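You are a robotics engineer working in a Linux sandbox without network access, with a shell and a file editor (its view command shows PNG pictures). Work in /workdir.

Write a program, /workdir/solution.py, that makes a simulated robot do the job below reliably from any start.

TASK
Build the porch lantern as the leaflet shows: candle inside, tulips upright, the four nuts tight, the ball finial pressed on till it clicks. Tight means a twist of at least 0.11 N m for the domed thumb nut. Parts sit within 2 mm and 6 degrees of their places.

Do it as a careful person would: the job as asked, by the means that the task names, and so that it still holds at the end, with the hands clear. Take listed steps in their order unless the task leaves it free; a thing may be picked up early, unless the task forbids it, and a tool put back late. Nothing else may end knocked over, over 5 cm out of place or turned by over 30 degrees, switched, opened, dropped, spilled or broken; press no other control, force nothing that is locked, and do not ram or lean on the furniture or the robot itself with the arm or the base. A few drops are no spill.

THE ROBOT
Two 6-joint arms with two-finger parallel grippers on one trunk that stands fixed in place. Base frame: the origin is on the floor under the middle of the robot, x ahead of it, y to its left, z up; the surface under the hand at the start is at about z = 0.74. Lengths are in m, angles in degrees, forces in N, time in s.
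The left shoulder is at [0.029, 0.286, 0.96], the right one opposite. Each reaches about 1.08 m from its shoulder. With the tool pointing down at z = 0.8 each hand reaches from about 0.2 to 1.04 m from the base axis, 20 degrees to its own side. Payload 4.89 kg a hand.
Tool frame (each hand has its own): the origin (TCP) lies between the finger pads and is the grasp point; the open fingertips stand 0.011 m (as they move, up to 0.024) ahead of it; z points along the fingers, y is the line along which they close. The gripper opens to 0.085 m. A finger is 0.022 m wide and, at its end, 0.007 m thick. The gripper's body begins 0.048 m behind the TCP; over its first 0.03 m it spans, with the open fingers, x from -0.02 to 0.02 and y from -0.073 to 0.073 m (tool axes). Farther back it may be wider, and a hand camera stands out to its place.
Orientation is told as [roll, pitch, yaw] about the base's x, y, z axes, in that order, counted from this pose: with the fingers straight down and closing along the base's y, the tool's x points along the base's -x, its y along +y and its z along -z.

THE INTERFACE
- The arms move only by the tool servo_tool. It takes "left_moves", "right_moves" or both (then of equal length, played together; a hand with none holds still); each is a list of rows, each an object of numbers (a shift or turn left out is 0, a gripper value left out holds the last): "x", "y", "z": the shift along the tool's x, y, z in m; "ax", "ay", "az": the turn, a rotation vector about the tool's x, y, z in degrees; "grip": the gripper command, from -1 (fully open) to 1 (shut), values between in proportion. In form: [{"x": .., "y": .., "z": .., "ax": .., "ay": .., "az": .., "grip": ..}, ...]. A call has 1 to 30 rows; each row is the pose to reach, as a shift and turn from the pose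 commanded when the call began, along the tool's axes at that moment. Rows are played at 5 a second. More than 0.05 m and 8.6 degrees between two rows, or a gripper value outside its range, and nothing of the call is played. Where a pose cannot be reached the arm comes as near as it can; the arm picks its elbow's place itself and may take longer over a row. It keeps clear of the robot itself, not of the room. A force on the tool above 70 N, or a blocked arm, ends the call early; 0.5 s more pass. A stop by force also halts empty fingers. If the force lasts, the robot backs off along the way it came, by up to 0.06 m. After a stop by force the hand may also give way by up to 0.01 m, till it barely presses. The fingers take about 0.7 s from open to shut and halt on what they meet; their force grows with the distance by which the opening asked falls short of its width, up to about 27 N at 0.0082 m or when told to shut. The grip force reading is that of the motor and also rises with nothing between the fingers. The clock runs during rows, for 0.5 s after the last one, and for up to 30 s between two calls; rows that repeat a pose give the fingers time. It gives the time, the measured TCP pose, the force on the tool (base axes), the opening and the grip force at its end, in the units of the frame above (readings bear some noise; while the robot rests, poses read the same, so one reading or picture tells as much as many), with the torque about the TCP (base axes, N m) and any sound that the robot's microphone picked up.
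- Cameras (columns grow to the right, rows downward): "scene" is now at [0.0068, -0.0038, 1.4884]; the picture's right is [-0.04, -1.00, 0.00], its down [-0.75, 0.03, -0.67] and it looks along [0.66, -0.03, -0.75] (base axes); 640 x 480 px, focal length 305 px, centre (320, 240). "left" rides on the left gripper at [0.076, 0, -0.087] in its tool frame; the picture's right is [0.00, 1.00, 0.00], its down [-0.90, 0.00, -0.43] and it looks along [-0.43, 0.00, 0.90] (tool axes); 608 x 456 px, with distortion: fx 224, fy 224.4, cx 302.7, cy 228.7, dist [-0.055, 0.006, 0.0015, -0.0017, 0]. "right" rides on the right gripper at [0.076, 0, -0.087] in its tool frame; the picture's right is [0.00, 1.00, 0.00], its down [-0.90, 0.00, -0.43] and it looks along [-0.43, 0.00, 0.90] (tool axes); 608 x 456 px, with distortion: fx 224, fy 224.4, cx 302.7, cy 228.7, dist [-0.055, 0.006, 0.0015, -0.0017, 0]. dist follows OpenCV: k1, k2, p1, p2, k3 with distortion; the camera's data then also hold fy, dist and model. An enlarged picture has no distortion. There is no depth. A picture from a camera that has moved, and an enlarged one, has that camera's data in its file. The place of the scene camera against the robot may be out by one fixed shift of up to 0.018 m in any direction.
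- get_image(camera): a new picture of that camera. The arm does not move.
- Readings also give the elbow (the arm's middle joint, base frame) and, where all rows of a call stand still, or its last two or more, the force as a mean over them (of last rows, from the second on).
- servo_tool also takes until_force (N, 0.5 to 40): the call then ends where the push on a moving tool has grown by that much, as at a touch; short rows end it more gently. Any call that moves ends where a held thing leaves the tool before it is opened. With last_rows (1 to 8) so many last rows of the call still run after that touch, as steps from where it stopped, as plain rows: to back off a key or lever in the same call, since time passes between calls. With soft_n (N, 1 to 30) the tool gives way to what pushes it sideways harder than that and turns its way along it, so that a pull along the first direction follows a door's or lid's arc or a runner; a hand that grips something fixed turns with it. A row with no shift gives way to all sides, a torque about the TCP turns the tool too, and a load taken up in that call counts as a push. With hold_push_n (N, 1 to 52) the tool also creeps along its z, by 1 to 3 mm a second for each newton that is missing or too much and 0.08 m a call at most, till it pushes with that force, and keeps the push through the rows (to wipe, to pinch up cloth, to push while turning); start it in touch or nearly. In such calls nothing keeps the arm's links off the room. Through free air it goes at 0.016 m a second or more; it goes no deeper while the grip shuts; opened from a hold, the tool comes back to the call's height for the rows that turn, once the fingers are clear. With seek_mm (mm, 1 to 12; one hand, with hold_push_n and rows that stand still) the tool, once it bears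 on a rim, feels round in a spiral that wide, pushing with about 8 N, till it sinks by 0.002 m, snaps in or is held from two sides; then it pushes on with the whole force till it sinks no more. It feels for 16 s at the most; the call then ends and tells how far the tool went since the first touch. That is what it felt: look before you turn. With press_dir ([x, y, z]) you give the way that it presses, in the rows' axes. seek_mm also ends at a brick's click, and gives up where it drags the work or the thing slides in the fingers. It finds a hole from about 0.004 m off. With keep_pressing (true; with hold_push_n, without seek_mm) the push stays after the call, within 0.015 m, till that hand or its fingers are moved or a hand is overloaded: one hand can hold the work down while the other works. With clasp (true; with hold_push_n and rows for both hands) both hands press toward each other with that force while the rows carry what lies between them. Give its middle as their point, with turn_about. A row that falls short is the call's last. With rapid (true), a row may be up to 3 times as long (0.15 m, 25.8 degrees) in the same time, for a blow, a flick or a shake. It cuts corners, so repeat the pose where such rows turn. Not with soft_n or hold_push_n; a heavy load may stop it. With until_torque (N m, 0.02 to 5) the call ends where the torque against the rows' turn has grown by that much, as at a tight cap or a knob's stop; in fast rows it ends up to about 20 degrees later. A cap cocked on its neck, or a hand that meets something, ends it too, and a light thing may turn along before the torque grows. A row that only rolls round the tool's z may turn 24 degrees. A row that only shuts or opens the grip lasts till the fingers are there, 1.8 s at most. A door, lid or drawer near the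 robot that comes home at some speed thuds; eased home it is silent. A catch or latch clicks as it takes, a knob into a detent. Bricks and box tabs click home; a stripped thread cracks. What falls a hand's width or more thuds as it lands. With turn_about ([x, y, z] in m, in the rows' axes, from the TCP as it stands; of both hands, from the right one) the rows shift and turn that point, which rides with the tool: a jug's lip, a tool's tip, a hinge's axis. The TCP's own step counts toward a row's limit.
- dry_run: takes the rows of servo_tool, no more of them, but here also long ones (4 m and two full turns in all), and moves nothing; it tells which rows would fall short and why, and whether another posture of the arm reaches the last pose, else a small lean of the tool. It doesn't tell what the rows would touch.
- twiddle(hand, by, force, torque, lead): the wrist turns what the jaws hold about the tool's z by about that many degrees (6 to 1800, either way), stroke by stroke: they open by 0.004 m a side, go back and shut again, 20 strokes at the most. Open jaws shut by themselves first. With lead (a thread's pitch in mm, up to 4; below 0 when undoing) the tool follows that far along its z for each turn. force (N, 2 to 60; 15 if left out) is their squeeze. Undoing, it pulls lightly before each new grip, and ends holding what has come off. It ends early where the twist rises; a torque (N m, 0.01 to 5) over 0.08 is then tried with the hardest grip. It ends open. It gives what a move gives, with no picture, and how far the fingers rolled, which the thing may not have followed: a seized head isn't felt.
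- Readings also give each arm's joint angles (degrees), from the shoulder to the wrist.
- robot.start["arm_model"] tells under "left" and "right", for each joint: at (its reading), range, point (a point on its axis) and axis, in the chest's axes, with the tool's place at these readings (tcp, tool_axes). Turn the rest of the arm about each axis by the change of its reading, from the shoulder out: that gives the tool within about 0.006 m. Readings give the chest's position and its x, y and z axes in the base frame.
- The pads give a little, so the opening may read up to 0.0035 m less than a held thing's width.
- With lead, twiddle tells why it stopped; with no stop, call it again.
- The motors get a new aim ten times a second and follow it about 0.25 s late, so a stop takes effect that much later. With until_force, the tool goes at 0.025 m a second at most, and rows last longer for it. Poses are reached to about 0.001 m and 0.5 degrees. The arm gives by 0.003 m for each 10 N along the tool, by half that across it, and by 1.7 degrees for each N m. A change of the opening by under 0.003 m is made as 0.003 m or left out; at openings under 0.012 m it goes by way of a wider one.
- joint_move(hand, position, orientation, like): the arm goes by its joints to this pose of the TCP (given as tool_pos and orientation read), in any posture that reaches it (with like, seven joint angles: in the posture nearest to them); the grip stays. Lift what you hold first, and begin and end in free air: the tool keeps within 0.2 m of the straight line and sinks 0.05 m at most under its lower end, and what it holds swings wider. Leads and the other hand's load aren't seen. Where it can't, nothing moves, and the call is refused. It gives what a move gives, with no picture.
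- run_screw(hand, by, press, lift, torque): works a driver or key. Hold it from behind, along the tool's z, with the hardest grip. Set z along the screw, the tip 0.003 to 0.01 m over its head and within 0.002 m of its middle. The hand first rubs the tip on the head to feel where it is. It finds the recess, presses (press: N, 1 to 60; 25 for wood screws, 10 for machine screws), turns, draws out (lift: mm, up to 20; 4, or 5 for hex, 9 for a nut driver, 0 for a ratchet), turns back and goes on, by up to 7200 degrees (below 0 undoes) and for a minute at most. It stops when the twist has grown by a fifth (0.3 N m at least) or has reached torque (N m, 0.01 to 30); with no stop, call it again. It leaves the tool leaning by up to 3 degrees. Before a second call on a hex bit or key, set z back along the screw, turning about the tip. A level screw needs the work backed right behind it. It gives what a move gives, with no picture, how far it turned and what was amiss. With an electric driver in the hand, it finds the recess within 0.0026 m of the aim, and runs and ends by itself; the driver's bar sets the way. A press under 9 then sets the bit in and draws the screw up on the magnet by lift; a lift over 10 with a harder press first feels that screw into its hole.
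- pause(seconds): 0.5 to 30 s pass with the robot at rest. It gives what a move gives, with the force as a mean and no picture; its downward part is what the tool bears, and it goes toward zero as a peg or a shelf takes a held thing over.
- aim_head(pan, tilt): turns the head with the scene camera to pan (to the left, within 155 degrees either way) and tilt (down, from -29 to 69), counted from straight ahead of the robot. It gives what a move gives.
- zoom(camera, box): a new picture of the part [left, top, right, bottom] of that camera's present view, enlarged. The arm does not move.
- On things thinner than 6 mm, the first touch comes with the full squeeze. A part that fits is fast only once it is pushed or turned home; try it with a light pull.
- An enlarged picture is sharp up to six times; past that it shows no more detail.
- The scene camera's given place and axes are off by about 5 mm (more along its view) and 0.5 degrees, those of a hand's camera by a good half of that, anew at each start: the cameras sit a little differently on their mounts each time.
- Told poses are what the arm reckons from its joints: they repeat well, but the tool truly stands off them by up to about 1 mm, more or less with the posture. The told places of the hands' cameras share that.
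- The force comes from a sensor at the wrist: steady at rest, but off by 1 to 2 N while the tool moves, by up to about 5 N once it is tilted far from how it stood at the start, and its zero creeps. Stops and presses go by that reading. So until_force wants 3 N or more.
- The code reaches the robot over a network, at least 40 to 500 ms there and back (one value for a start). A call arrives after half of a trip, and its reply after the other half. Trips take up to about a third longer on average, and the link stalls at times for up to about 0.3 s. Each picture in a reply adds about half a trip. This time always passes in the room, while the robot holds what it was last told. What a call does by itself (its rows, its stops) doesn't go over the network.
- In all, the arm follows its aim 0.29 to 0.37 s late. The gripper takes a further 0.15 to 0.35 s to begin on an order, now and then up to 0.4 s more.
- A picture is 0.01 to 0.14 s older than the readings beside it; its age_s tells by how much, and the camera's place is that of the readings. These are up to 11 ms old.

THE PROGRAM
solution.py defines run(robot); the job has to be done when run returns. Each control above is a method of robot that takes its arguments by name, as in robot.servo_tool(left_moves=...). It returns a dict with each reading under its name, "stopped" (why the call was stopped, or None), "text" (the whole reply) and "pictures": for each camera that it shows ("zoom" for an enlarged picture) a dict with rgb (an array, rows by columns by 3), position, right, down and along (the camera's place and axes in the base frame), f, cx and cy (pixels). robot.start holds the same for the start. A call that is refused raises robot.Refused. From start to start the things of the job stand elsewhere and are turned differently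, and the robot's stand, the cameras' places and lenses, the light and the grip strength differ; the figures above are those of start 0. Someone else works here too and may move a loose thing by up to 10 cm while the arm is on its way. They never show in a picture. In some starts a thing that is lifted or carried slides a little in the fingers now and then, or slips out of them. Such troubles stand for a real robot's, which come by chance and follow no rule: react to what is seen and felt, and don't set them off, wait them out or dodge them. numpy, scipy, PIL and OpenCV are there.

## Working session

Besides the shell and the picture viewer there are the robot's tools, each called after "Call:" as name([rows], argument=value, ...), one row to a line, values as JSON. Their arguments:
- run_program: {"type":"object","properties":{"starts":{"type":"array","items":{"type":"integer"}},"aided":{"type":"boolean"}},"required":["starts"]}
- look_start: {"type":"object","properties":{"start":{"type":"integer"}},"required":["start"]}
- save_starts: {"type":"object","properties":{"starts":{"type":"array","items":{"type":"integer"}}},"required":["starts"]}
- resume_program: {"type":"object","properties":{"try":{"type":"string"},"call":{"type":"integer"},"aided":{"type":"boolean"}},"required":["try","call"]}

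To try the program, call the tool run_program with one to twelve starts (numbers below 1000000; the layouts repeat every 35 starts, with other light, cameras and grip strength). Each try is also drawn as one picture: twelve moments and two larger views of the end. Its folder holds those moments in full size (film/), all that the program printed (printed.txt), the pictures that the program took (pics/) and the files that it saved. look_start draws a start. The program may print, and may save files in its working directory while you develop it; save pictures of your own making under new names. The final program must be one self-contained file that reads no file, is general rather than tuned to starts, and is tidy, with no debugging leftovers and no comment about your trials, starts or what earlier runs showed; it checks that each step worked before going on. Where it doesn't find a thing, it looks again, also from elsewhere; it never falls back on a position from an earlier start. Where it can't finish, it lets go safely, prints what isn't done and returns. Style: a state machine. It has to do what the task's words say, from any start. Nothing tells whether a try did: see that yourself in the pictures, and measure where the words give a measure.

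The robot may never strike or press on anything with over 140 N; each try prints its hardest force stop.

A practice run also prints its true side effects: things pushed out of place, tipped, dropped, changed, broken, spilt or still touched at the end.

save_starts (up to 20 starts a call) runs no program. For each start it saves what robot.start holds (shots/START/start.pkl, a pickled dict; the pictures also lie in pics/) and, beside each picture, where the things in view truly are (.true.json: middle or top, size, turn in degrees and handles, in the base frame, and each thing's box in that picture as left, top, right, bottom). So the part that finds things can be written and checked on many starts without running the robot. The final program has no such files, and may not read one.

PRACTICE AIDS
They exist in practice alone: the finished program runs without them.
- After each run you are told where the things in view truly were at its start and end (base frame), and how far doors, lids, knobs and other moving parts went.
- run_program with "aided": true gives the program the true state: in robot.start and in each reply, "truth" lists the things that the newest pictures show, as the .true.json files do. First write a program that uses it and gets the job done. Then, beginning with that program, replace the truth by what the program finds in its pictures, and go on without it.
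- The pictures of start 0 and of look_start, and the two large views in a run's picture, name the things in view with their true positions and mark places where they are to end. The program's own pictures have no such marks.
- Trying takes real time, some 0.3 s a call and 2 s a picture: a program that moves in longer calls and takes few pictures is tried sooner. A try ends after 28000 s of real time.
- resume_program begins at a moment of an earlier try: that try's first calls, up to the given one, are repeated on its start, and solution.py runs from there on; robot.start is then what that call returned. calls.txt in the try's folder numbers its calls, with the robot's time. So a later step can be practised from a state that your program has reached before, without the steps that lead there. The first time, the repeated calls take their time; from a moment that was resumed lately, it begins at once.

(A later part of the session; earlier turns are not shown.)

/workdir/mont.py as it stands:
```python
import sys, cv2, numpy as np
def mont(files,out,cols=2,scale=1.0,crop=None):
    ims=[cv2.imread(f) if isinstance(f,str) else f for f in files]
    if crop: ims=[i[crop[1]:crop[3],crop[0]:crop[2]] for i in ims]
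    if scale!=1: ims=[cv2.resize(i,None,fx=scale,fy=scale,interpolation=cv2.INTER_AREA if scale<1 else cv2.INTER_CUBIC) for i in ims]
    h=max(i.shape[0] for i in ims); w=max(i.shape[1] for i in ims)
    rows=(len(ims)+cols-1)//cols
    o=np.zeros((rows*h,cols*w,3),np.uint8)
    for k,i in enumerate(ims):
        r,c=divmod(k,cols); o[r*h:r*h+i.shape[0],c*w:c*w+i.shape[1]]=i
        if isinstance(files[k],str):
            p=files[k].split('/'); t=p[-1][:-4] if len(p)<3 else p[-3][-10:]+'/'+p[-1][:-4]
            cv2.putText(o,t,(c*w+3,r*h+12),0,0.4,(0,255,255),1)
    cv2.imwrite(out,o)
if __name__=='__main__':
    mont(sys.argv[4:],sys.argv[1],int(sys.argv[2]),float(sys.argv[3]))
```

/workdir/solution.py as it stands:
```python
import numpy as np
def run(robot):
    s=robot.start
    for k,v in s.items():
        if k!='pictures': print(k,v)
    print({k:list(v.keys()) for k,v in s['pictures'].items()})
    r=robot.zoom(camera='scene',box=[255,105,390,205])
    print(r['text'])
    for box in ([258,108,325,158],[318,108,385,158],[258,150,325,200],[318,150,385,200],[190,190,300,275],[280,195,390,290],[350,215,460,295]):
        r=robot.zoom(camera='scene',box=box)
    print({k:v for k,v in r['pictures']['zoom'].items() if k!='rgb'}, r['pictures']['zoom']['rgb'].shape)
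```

View /workdir/tmp/a.png

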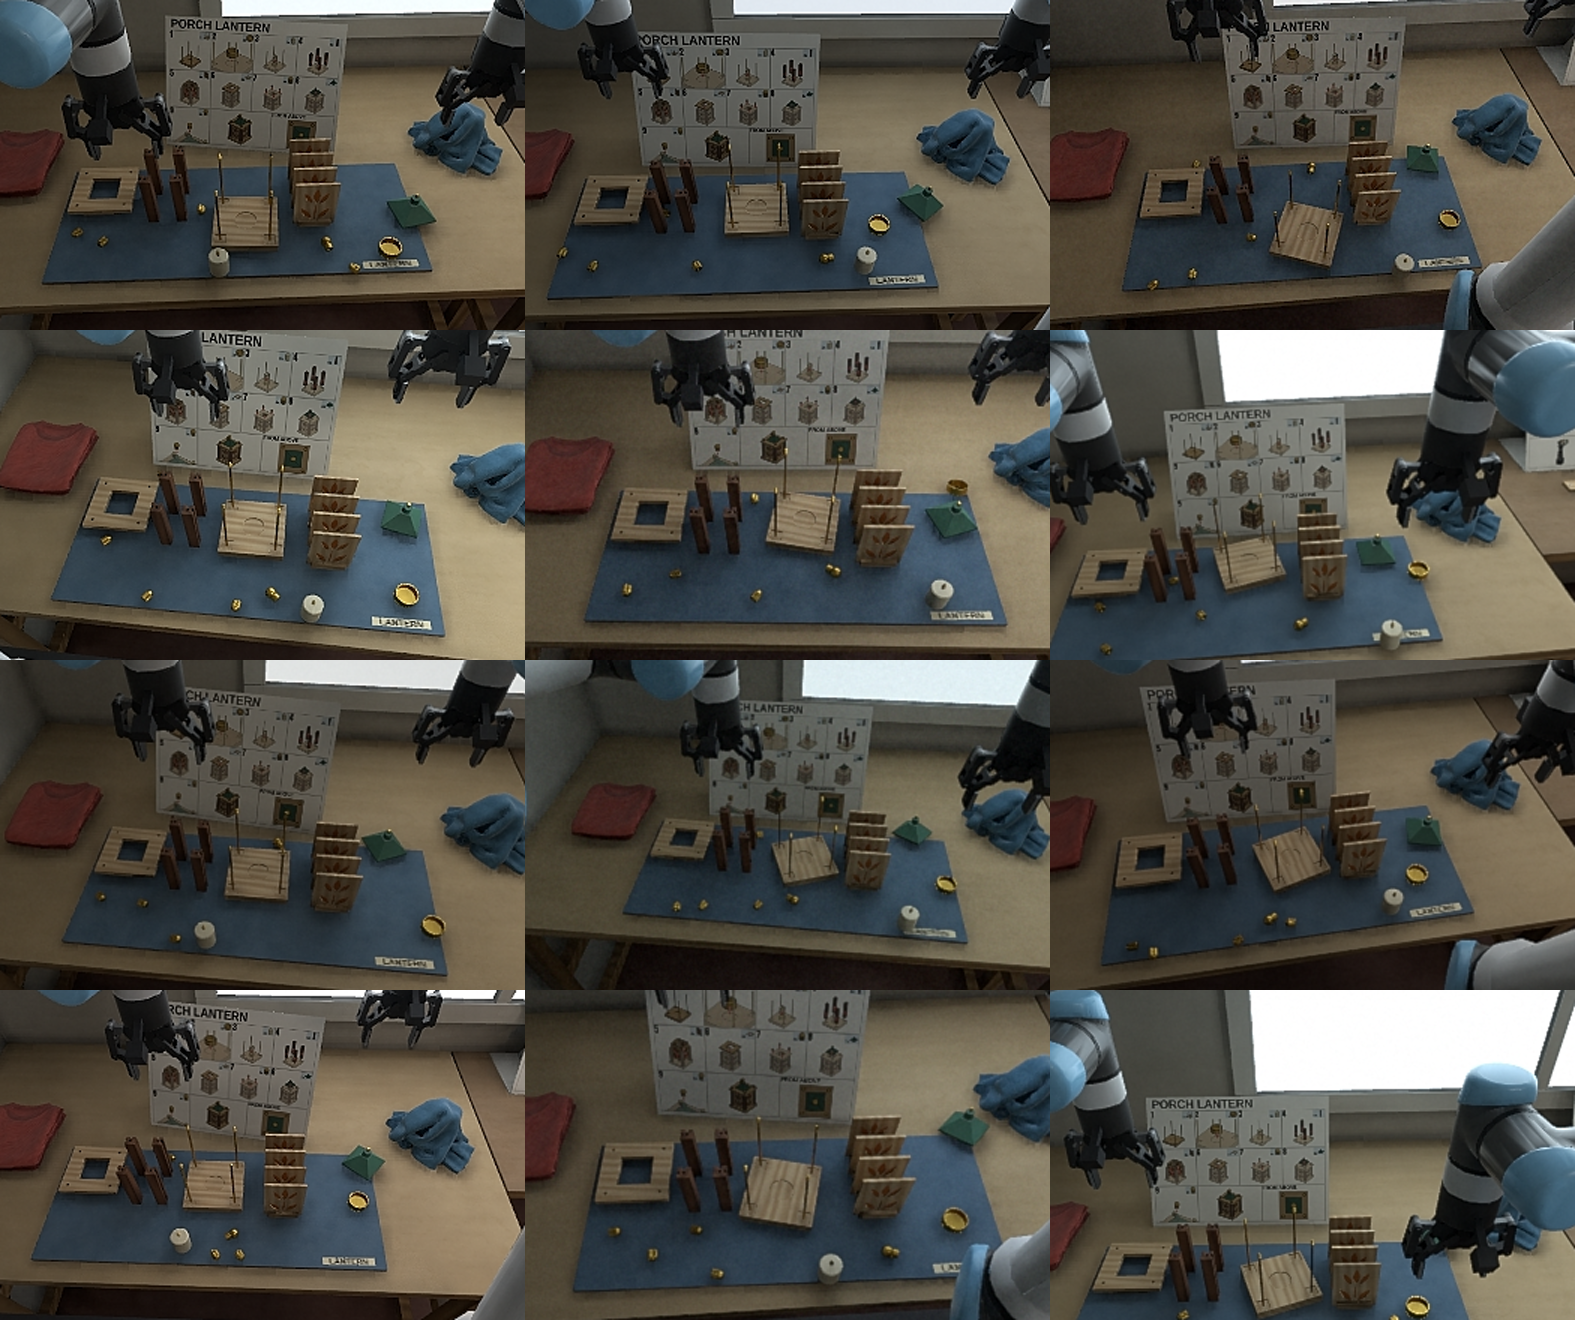

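Call:
save_starts(starts=[12,13,14,15,16,17,18,19,20,21,22,23,24])

```text
shots/12: start.pkl, pics/000_scene.true.json, pics/000_right.true.json, pics/000_left.true.json
shots/13: start.pkl, pics/000_scene.true.json, pics/000_right.true.json, pics/000_left.true.json
shots/14: start.pkl, pics/000_scene.true.json, pics/000_right.true.json, pics/000_left.true.json
shots/15: start.pkl, pics/000_scene.true.json, pics/000_right.true.json, pics/000_left.true.json
shots/16: start.pkl, pics/000_scene.true.json, pics/000_right.true.json, pics/000_left.true.json
shots/17: start.pkl, pics/000_scene.true.json, pics/000_right.true.json, pics/000_left.true.json
shots/18: start.pkl, pics/000_scene.true.json, pics/000_right.true.json, pics/000_left.true.json
shots/19: start.pkl, pics/000_scene.true.json, pics/000_right.true.json, pics/000_left.true.json
shots/20: start.pkl, pics/000_scene.true.json, pics/000_right.true.json, pics/000_left.true.json
shots/21: start.pkl, pics/000_scene.true.json, pics/000_right.true.json, pics/000_left.true.json
shots/22: start.pkl, pics/000_scene.true.json, pics/000_right.true.json, pics/000_left.true.json
shots/23: start.pkl, pics/000_scene.true.json, pics/000_right.true.json, pics/000_left.true.json
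shots/24: start.pkl, pics/000_scene.true.json, pics/000_right.true.json, pics/000_left.true.json
```

```bash
cd /workdir; cat > tr2.py <<'E'
import json,sys,pickle,numpy as np
for s in sys.argv[1:]:
    seen={}
    for c in ('scene','left','right'):
        for t in json.load(open(f'shots/{s}/pics/000_{c}.true.json'))['things']:
            seen[(t['name'],tuple(t['centre']))]=t
    T=list(seen.values())
    fr=[t for t in T if 'frame' in t['name']][0]
    o=np.array(fr['centre'][:2]); a=np.radians(fr['yaw']+90)
    R=np.array([[np.cos(a),np.sin(a)],[-np.sin(a),np.cos(a)]])
    out=[]
    for t in sorted(T,key=lambda t:t['name']):
        n=t['name'].split()[-1]
        if n in('frame',): continue
        if n in ('post','panel') and s!='0': continue
        p=R@(np.array(t['centre'][:2])-o)*1000
        out.append(f"{n} {p[0]:.0f},{p[1]:.0f}"+(f" z{t['centre'][2]}" if t['centre'][2] not in(.78,.758,.756,.828) else '')+(f" y{t['yaw']:.0f}" if n in('base','nut','finial') else '')+(f" t{t['tilt']}" if t['tilt'] not in(0,90) else ''))
    print(s,'frame',fr['centre'],fr['yaw'],len([t for t in T if 'post' in t['name'] or 'panel' in t['name']]),'|','; '.join(out))
E
python3 tr2.py $(seq 0 24); python3 - <<'E'
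import sys; sys.path.insert(0,'/workdir')
from mont import mont
import pickle
ims=[pickle.load(open(f'/workdir/shots/{s}/start.pkl','rb'))['pictures']['scene']['rgb'][150:370,150:500,::-1] for s in range(12,24)]
mont(ims,'/workdir/tmp/a.png',3,1.5)
E
```

```text
0 frame [0.72, 0.305, 0.766] -90.0 8 | candle -212,-257; holder -182,-599; nut -224,-519 y-44; nut -63,-215 y-88; nut -142,-17 y61; post -75,-175 z0.809; post 5,-175 z0.809; post -75,-115 z0.809; post 5,-115 z0.809; base -105,-311 y87; roof -86,-667; panel -100,-455 z0.807; panel -55,-455 z0.807; panel -10,-455 z0.807; panel 35,-455 z0.807
1 frame [0.607, 0.349, 0.766] -89.0 8 | candle -183,-532; holder -88,-580; nut -165,9 y-105; nut -36,-117 y-28; nut -131,78 y82; base -38,-318 y91; roof -28,-690 z0.778 t10
2 frame [0.52, 0.252, 0.766] -90.0 8 | candle -231,-494; holder -121,-629; nut -224,20 y41; nut -131,-181 y-14; nut 93,-38 z0.748 y153; base -132,-305 y-19; roof 61,-613
3 frame [0.505, 0.368, 0.766] -89.0 8 | candle -212,-420; holder -163,-605; nut -214,-276 y-94; nut -208,-103 y58; nut 107,-62 z0.748 y91; base -36,-294 y-89; roof 21,-615
4 frame [0.563, 0.271, 0.766] -90.0 8 | candle -181,-554; holder 95,-653 z0.755 t17; nut -175,17 y-82; nut -180,-224 y-127; nut 51,-209 y90; base -11,-314 y80; roof 3,-618
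5 frame [0.776, 0.344, 0.766] -91.0 8 | candle -226,-569; holder -48,-674; nut -200,-29 y-45; nut -132,-202 y-51; nut -93,7 y129; base 4,-298 y-76; roof 17,-591
6 frame [0.57, 0.355, 0.766] -90.0 8 | candle -201,-205; holder -133,-659; nut -132,-59 y-17; nut 77,-158 y-15; nut -207,-145 y174; base -35,-295 y-90; roof 77,-581
7 frame [0.726, 0.315, 0.766] -91.0 8 | candle -198,-546; holder -81,-651; nut 45,-188 y22; nut -199,-93 y71; nut -185,-217 y-120; base -39,-313 y19; roof 98,-591 z0.778 t10
8 frame [0.564, 0.244, 0.766] -90.0 8 | candle -191,-501; holder -125,-578; nut -199,-288 y-14; nut -204,25 y2; nut -227,-16 y-85; base -43,-310 y-164; roof -9,-633
9 frame [0.52, 0.405, 0.766] -90.0 8 | candle -187,-237; holder -68,-629; nut 48,-178 y-33; nut -212,-312 y-57; nut 73,-139 y-13; base -35,-295 y-90; roof 47,-655
10 frame [0.473, 0.242, 0.766] -91.0 8 | candle -218,-353; holder -128,-593; nut -174,-45 y-85; nut -213,-162 y-16; nut -123,26 y-172; base -56,-278 y-14; roof 90,-665 z0.779 t11
11 frame [0.766, 0.334, 0.766] -91.0 8 | candle -197,-280; holder -115,-577; nut -143,-528 y-94; nut -126,-121 y37; nut -218,-162 y140; base -48,-308 y-162; roof 94,-663 z0.779 t16
12 frame [0.616, 0.376, 0.766] -90.0 8 | candle -139,-540; holder -173,-629; nut -162,5 y-44; nut -114,-177 y-64; nut -37,-201 y2; base -146,-288 y-92; roof 12,-635
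13 frame [0.473, 0.244, 0.766] -91.0 8 | candle -186,-514; holder -59,-679 z0.757 t25; nut -187,-209 y73; nut -226,-45 y24; nut -128,-61 y60; base -47,-296 y-114; roof 72,-666
14 frame [0.56, 0.288, 0.766] -89.0 8 | candle -7,-554; holder -70,-651; nut -227,-132 y-120; nut -97,-0 y-44; nut 92,-36 z0.748 y-148; base -138,-304 y-100; roof -182,-608
15 frame [0.57, 0.405, 0.766] -90.0 8 | candle -204,-508; holder -162,-592; nut 72,-156 y-70; nut 7,-221 y-82; nut 96,-92 z0.747 y-5; base -61,-321 y-81; roof 91,-650 z0.779 t16
16 frame [0.453, 0.37, 0.766] -88.0 8 | candle -195,-578; holder -47,-685 z0.755 t19; nut -157,-516 y-94; nut 63,-137 y22; nut -128,-112 y-157; base -11,-297 y148; roof 35,-656
17 frame [0.668, 0.266, 0.766] -90.0 8 | candle -218,-261; holder -89,-656; nut -156,-136 y-43; nut -224,-346 y-83; nut -115,-32 y-169; base -33,-295 y-90; roof 27,-657
18 frame [0.62, 0.405, 0.766] -90.0 8 | candle -222,-526; holder -152,-582; nut -240,-119 z0.748 y85; nut -167,0 y-100; nut -216,7 y-113; base -6,-284 y-78; roof -48,-687 z0.779 t14
19 frame [0.47, 0.355, 0.766] -90.0 8 | candle -253,-433 z0.775 t16; holder 8,-672; nut -172,17 y-39; nut -201,-179 y148; nut 60,-198 y-126; base -60,-290 y90; roof -125,-643
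20 frame [0.714, 0.302, 0.766] -90.0 8 | candle -181,-186; holder -116,-663; nut 74,-218 y-14; nut -208,-325 y10; nut -205,-59 y-126; base -37,-295 y-90; roof 10,-633
21 frame [0.62, 0.247, 0.766] -90.0 8 | candle -210,-488; holder -144,-648; nut -107,38 y20; nut 47,-195 y63; nut -242,-375 z0.747 y-170; base 14,-310 y88; roof 48,-624
22 frame [0.67, 0.255, 0.766] -90.0 8 | candle -250,-229 z0.776 t18; holder -173,-585; nut -132,-500 y-53; nut -1,-237 y45; nut -122,-119 y80; base -116,-305 y180; roof 88,-617 z0.779 t12
23 frame [0.47, 0.355, 0.766] -90.0 8 | candle -220,-568; holder -32,-619; nut -223,-205 y-40; nut -172,-89 y-23; nut -109,62 y-131; base -109,-303 y-80; roof 56,-670
24 frame [0.526, 0.332, 0.766] -91.0 8 | candle -214,-489; holder -132,-665; nut -198,-362 y27; nut -192,-3 y46; nut -205,-131 y-159; base -79,-295 y-112; roof 55,-652
```

View /workdir/tmp/a.png

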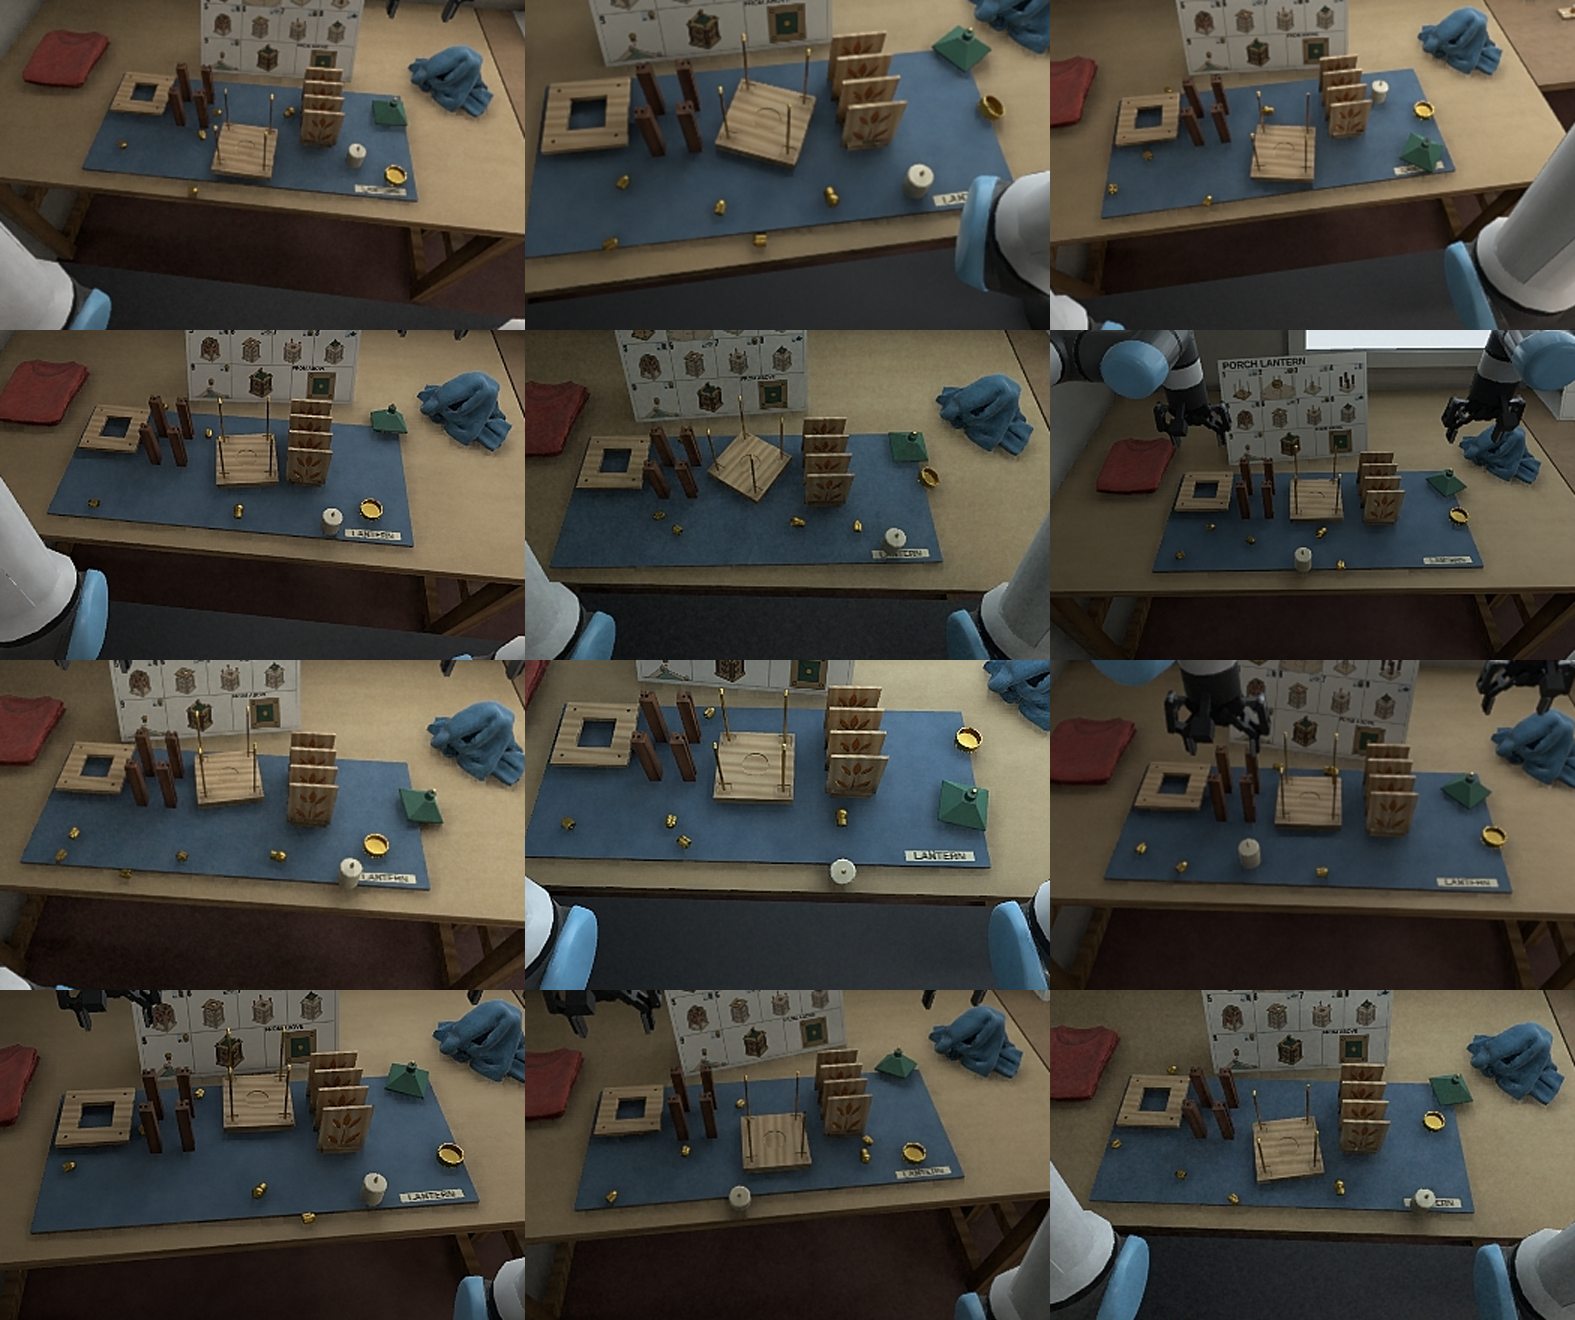

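```bash
cd /workdir; mkdir -p dev; cat > dev/explib.py <<'E'
import numpy as np, pickle, time, cv2
from scipy.spatial.transform import Rotation as Rot
R0=np.diag([-1.,1,-1])
def rpy(r,p,y): return Rot.from_euler('xyz',[r,p,y],degrees=True).as_matrix()@R0
class X:
    def __init__(s,robot):
        s.r=robot; s.last=dict(robot.start); s.n=0; s.shots=[]
    def upd(s,r):
        s.last.update(r); return r
    def pose(s,h): return np.array(s.last[h+'_tool_pos']), rpy(*s.last[h+'_orientation'])
    def rows(s,h,p,R=None,step=0.04,astep=8,grip=None,hold=0):
        p0,Q=s.pose(h)
        R=Q if R is None else R
        d=Q.T@(np.array(p)-p0); w=Rot.from_matrix(Q.T@R).as_rotvec(degrees=True)
        n=max(1,int(np.ceil(max(np.linalg.norm(d)/step,np.linalg.norm(w)/astep))))
        out=[]
        for k in list(range(1,n+1))+[n]*hold:
            f=k/n; row=dict(zip(('x','y','z','ax','ay','az'),map(float,np.r_[d*f,w*f])))
            if grip is not None: row['grip']=grip
            out.append(row)
        return out
    def move(s,h,p,R=None,step=0.04,astep=8,grip=None,hold=1,**kw):
        for it in range(6):
            rows=s.rows(h,p,R,step,astep,grip,hold)
            r=s.upd(s.r.servo_tool(**{h+'_moves':rows[:30]},**kw))
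            if r['stopped']: print('STOP',r['stopped']); break
            if len(rows)-hold<=30: break
        return r
    def grip(s,h,w,n=3):
        g=float(np.clip(1-2*w/0.085,-1,1))
        return s.upd(s.r.servo_tool(**{h+'_moves':[{'grip':g}]*n}))
    def show(s,h,tag=''):
        L=s.last; print(tag,'t',L['time'],L[h+'_tool_pos'],L[h+'_orientation'],'F',L[h+'_ft_force'],'T',L[h+'_torque'],'op',L[h+'_opening'],L[h+'_grip_force'])
    def keep(s,h,pic,tag,r):
        s.shots.append(dict(tag=tag,cam=h,pic={k:v for k,v in pic.items()},pose=s.pose(h) if h!='scene' else None,truth=r.get('truth'),opening=s.last.get(h+'_opening')))
    def img(s,h,tag=''):
        r=s.r.get_image(camera=h); s.keep(h,r['pictures'][h],tag,r); return r
    def zoom_at(s,h,P,width,tag=''):
        if h=='scene':
            c=s.r.start['pictures']['scene']; W,H=640,480
            q=np.array([c['right'],c['down'],c['along']])@(np.array(P)-c['position'])
        else:
            c=s.r.start['pictures'][h]; W,H=608,456
            p,R=s.pose(h); t=R.T@(np.array(P)-p)-np.array([0.076,0,-0.087])
            q=np.array([[0,1,0],[-.9022,0,-.4313],[-.4313,0,.9022]])@t
        x,y=q[:2]/q[2]
        if 'dist' in c:
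            r2=x*x+y*y; k=1+c['dist'][0]*r2+c['dist'][1]*r2*r2; x*=k;y*=k
        u,v=c['f']*x+c['cx'],c['f']*y+c['cy']; w=min(W,max(W/6,c['f']*width/q[2])); hh=w*.75
        u=np.clip(u,w/2,W-w/2); v=np.clip(v,hh/2,H-hh/2)
        r=s.r.zoom(camera=h,box=[int(u-w/2),int(v-hh/2),int(u+w/2),int(v+hh/2)])
        s.keep(h,r['pictures']['zoom'],tag,r); return r
    def look(s,h,P,dist,yaw,pitch=0,roll=0):
        R=rpy(0,0,yaw)@Rot.from_euler('yx',[pitch,roll],degrees=True).as_matrix()
        cam=np.array(P)-dist*R@np.array([-.4313,0,.9022])
        return s.move(h,cam-R@np.array([0.076,0,-0.087]),R)
    def save(s): pickle.dump(s.shots,open('shots.pkl','wb'))
def truth(r,name): return [t for t in r['truth'] if name in t['name']]
E
cat > dev/e1.py <<'E'
def run(robot):
    x=X(robot); t0=time.time()
    r=x.look('left',[0.685,0.16,0.869],0.22,0); print(r['text']); print(r.keys(), r['pictures'].keys(), time.time()-t0)
    x.img('left','posts'); 
    x.zoom_at('left',[0.685,0.16,0.869],0.16,'posts')
    x.look('left',[0.645,0.13,0.869],0.16,0); x.zoom_at('left',[0.645,0.13,0.869],0.05,'post')
    x.look('left',[0.645,0.13,0.869],0.2,0,pitch=25.5); x.zoom_at('left',[0.645,0.13,0.869],0.05,'post top')
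    x.zoom_at('left',[0.645,0.19,0.869],0.05,'post top')
    x.look('left',[0.72,0.305,0.771],0.26,0,pitch=25.5); x.zoom_at('left',[0.72,0.305,0.771],0.2,'frame top')
    x.move('left',[0.6,0.35,0.95],rpy(0,0,0))
    x.look('left',[0.72,0.305,0.771],0.26,0,pitch=-35); x.zoom_at('left',[0.72,0.305,0.771],0.2,'frame side')
    x.look('left',[0.578,0.288,0.757],0.16,0); x.zoom_at('left',[0.578,0.288,0.757],0.05,'nut')
    x.look('left',[0.578,0.288,0.757],0.16,0,pitch=25.5); x.zoom_at('left',[0.578,0.288,0.757],0.05,'nut')
    x.move('left',[0.5,0.35,1.0],rpy(0,0,0))
    print('left done',time.time()-t0)
    x.move('right',[0.6,-0.2,1.02],rpy(0,0,0))
    x.look('right',[0.615,-0.006,0.765],0.33,0,pitch=25.5); x.img('right','base'); x.zoom_at('right',[0.615,-0.006,0.765],0.2,'base top')
    x.look('right',[0.615,-0.006,0.765],0.33,0,pitch=0); x.zoom_at('right',[0.615,-0.006,0.80],0.25,'base')
    x.zoom_at('right',[0.563,-0.053,0.90],0.05,'rod tip')
    x.zoom_at('right',[0.59,-0.03,0.765],0.08,'base recess')
    x.look('right',[0.66,-0.15,0.865],0.22,0,pitch=25.5);x.zoom_at('right',[0.69,-0.15,0.83],0.25,'panels')
    x.look('right',[0.66,-0.15,0.8],0.3,90,pitch=-10);x.zoom_at('right',[0.69,-0.15,0.81],0.25,'panels side')
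    x.move('right',[0.6,-0.3,0.98],rpy(0,0,0))
    x.look('right',[0.634,-0.362,0.78],0.22,0,pitch=25.5);x.zoom_at('right',[0.634,-0.362,0.78],0.13,'roof')
    x.look('right',[0.634,-0.362,0.78],0.22,0,pitch=-40);x.zoom_at('right',[0.634,-0.362,0.78],0.13,'roof')
    x.look('right',[0.538,-0.294,0.758],0.17,0,pitch=0);x.zoom_at('right',[0.538,-0.294,0.758],0.07,'holder')
    x.look('right',[0.555,-0.165,0.758],0.2,0,pitch=15);x.zoom_at('right',[0.555,-0.165,0.758],0.07,'finial')
    x.zoom_at('scene',[0.6,-0.25,0.85],0.35,'hand')
    print('done',time.time()-t0, x.last['time'])
    x.save()
E
cat dev/explib.py dev/e1.py > solution.py
```

```text
(no output)
```

Call:
run_program(starts=[0], aided=true)

```text
start 0: the program ran to its end; ended at 41 s after 40 calls; force stops 0; side effects: none; picture: runs/004_start0/film.png
truly, at the start (base frame, m): lantern base middle [0.615, -0.006, 0.828], turned 87.0 degrees; candle holder middle [0.538, -0.294, 0.758], turned 125.0 degrees; battery candle middle [0.508, 0.048, 0.78], turned -19.0 degrees; grooved corner post middle [0.645, 0.13, 0.809], turned -90.0 degrees; tulip panel middle [0.62, -0.15, 0.807], turned -90.0 degrees; grooved corner post middle [0.725, 0.13, 0.809], turned -90.0 degrees; tulip panel middle [0.665, -0.15, 0.807], turned -90.0 degrees; grooved corner post middle [0.645, 0.19, 0.809], turned 0.0 degrees; tulip panel middle [0.71, -0.15, 0.807], turned -90.0 degrees; grooved corner post middle [0.725, 0.19, 0.809], turned 0.0 degrees; tulip panel middle [0.755, -0.15, 0.807], turned -90.0 degrees; lantern top frame middle [0.72, 0.305, 0.766], turned -90.0 degrees; lantern roof middle [0.634, -0.362, 0.78], turned 102.0 degrees; domed thumb nut middle [0.496, -0.214,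 0.756], turned -44.0 degrees; domed thumb nut middle [0.657, 0.09, 0.756], turned -88.0 degrees; domed thumb nut middle [0.578, 0.288, 0.756], turned 61.0 degrees
truly, at the end (base frame, m): lantern base middle [0.615, -0.006, 0.828], turned 87.0 degrees; candle holder middle [0.538, -0.294, 0.758], turned 125.0 degrees; battery candle middle [0.508, 0.048, 0.78], turned -19.0 degrees; grooved corner post middle [0.645, 0.13, 0.809], turned -90.0 degrees; tulip panel middle [0.62, -0.15, 0.807], turned -90.0 degrees; grooved corner post middle [0.725, 0.13, 0.809], turned -90.0 degrees; tulip panel middle [0.665, -0.15, 0.807], turned -90.0 degrees; grooved corner post middle [0.645, 0.19, 0.809], turned 0.0 degrees; tulip panel middle [0.71, -0.15, 0.807], turned -90.0 degrees; grooved corner post middle [0.725, 0.19, 0.809], turned 0.0 degrees; tulip panel middle [0.755, -0.15, 0.807], turned -90.0 degrees; lantern top frame middle [0.72, 0.305, 0.766], turned -90.0 degrees; lantern roof middle [0.634, -0.362, 0.78], turned 102.0 degrees; domed thumb nut middle [0.496, -0.214, 0.756], turned -44.0 degrees; domed thumb nut middle [0.657, 0.09, 0.756], turned -88.0 degrees; domed thumb nut middle [0.578, 0.288, 0.756], turned 61.0 degrees
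time: 1.7
left_tool_pos: [0.6662, 0.16, 0.9803]
left_orientation: [0.1, 0.0, -0.1]
left_ft_force: [-0.5, 0.2, 0.3]
left_torque: [-0.03, -0.08, 0.02]
left_opening: 0.0851
left_grip_force: 0.1
left_joint angles: [11.5, 24.2, 0.0, 84.4, 108.6, 90.1, 11.4]
left_elbow: [0.23, 0.3779, 1.348]
right_tool_pos: [0.6118, -0.3978, 1.0191]
right_orientation: [0.0, 0.0, 0.0]
right_ft_force: [0.3, 0.0, 0.2]
right_torque: [-0.01, 0.04, 0.01]
right_opening: 0.0851
right_grip_force: 0.0
right_joint angles: [-11.7, 8.4, 0.0, 99.3, 107.7, 90.0, -11.7]
right_elbow: [0.122, -0.4259, 1.3799]
left joints allow a turn about the tool's z of: [180.0, -160.0]
chest position: [0.0, -0.0001, 0.9601]
chest axes: [[1.0, -0.0001, 0.0], [0.0001, 1.0, 0.0], [0.0, 0.0, 1.0]]
head pan, tilt: [-2.3, 48.3]
dict_keys(['stopped', 'text', 'time', 'left_tool_pos', 'left_orientation', 'left_ft_force', 'left_torque', 'left_opening', 'left_grip_force', 'left_joint angles', 'left_elbow', 'right_tool_pos', 'right_orientation', 'right_ft_force', 'right_torque', 'right_opening', 'right_grip_force', 'right_joint angles', 'right_elbow', "left joints allow a turn about the tool's z of", 'chest position', 'chest axes', 'head pan, tilt', 'truth', 'pictures']) dict_keys([]) 0.5629367828369141
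left done 8.608333110809326
done 19.622459650039673 40.8
```

```bash
cd /workdir; ls runs/002*/ runs/002*/pics | head -80; cut -c1-300 runs/002*/printed.txt
```

```text
ls: cannot access 'runs/002*/': No such file or directory
ls: cannot access 'runs/002*/pics': No such file or directory
cut: 'runs/002*/printed.txt': No such file or directory
```

```bash
cd /workdir; ls runs/004*/; ls runs/004*/pics/*zoom.png | wc -l; f=($(ls runs/004*/pics/*zoom.png)); python3 mont.py tmp/a.png 3 0.85 ${f[@]:0:9}; python3 mont.py tmp/b.png 3 0.85 ${f[@]:9:12}
```

```text
calls.txt
film
film.png
pics
printed.txt
shots.pkl
solution.py
19
```

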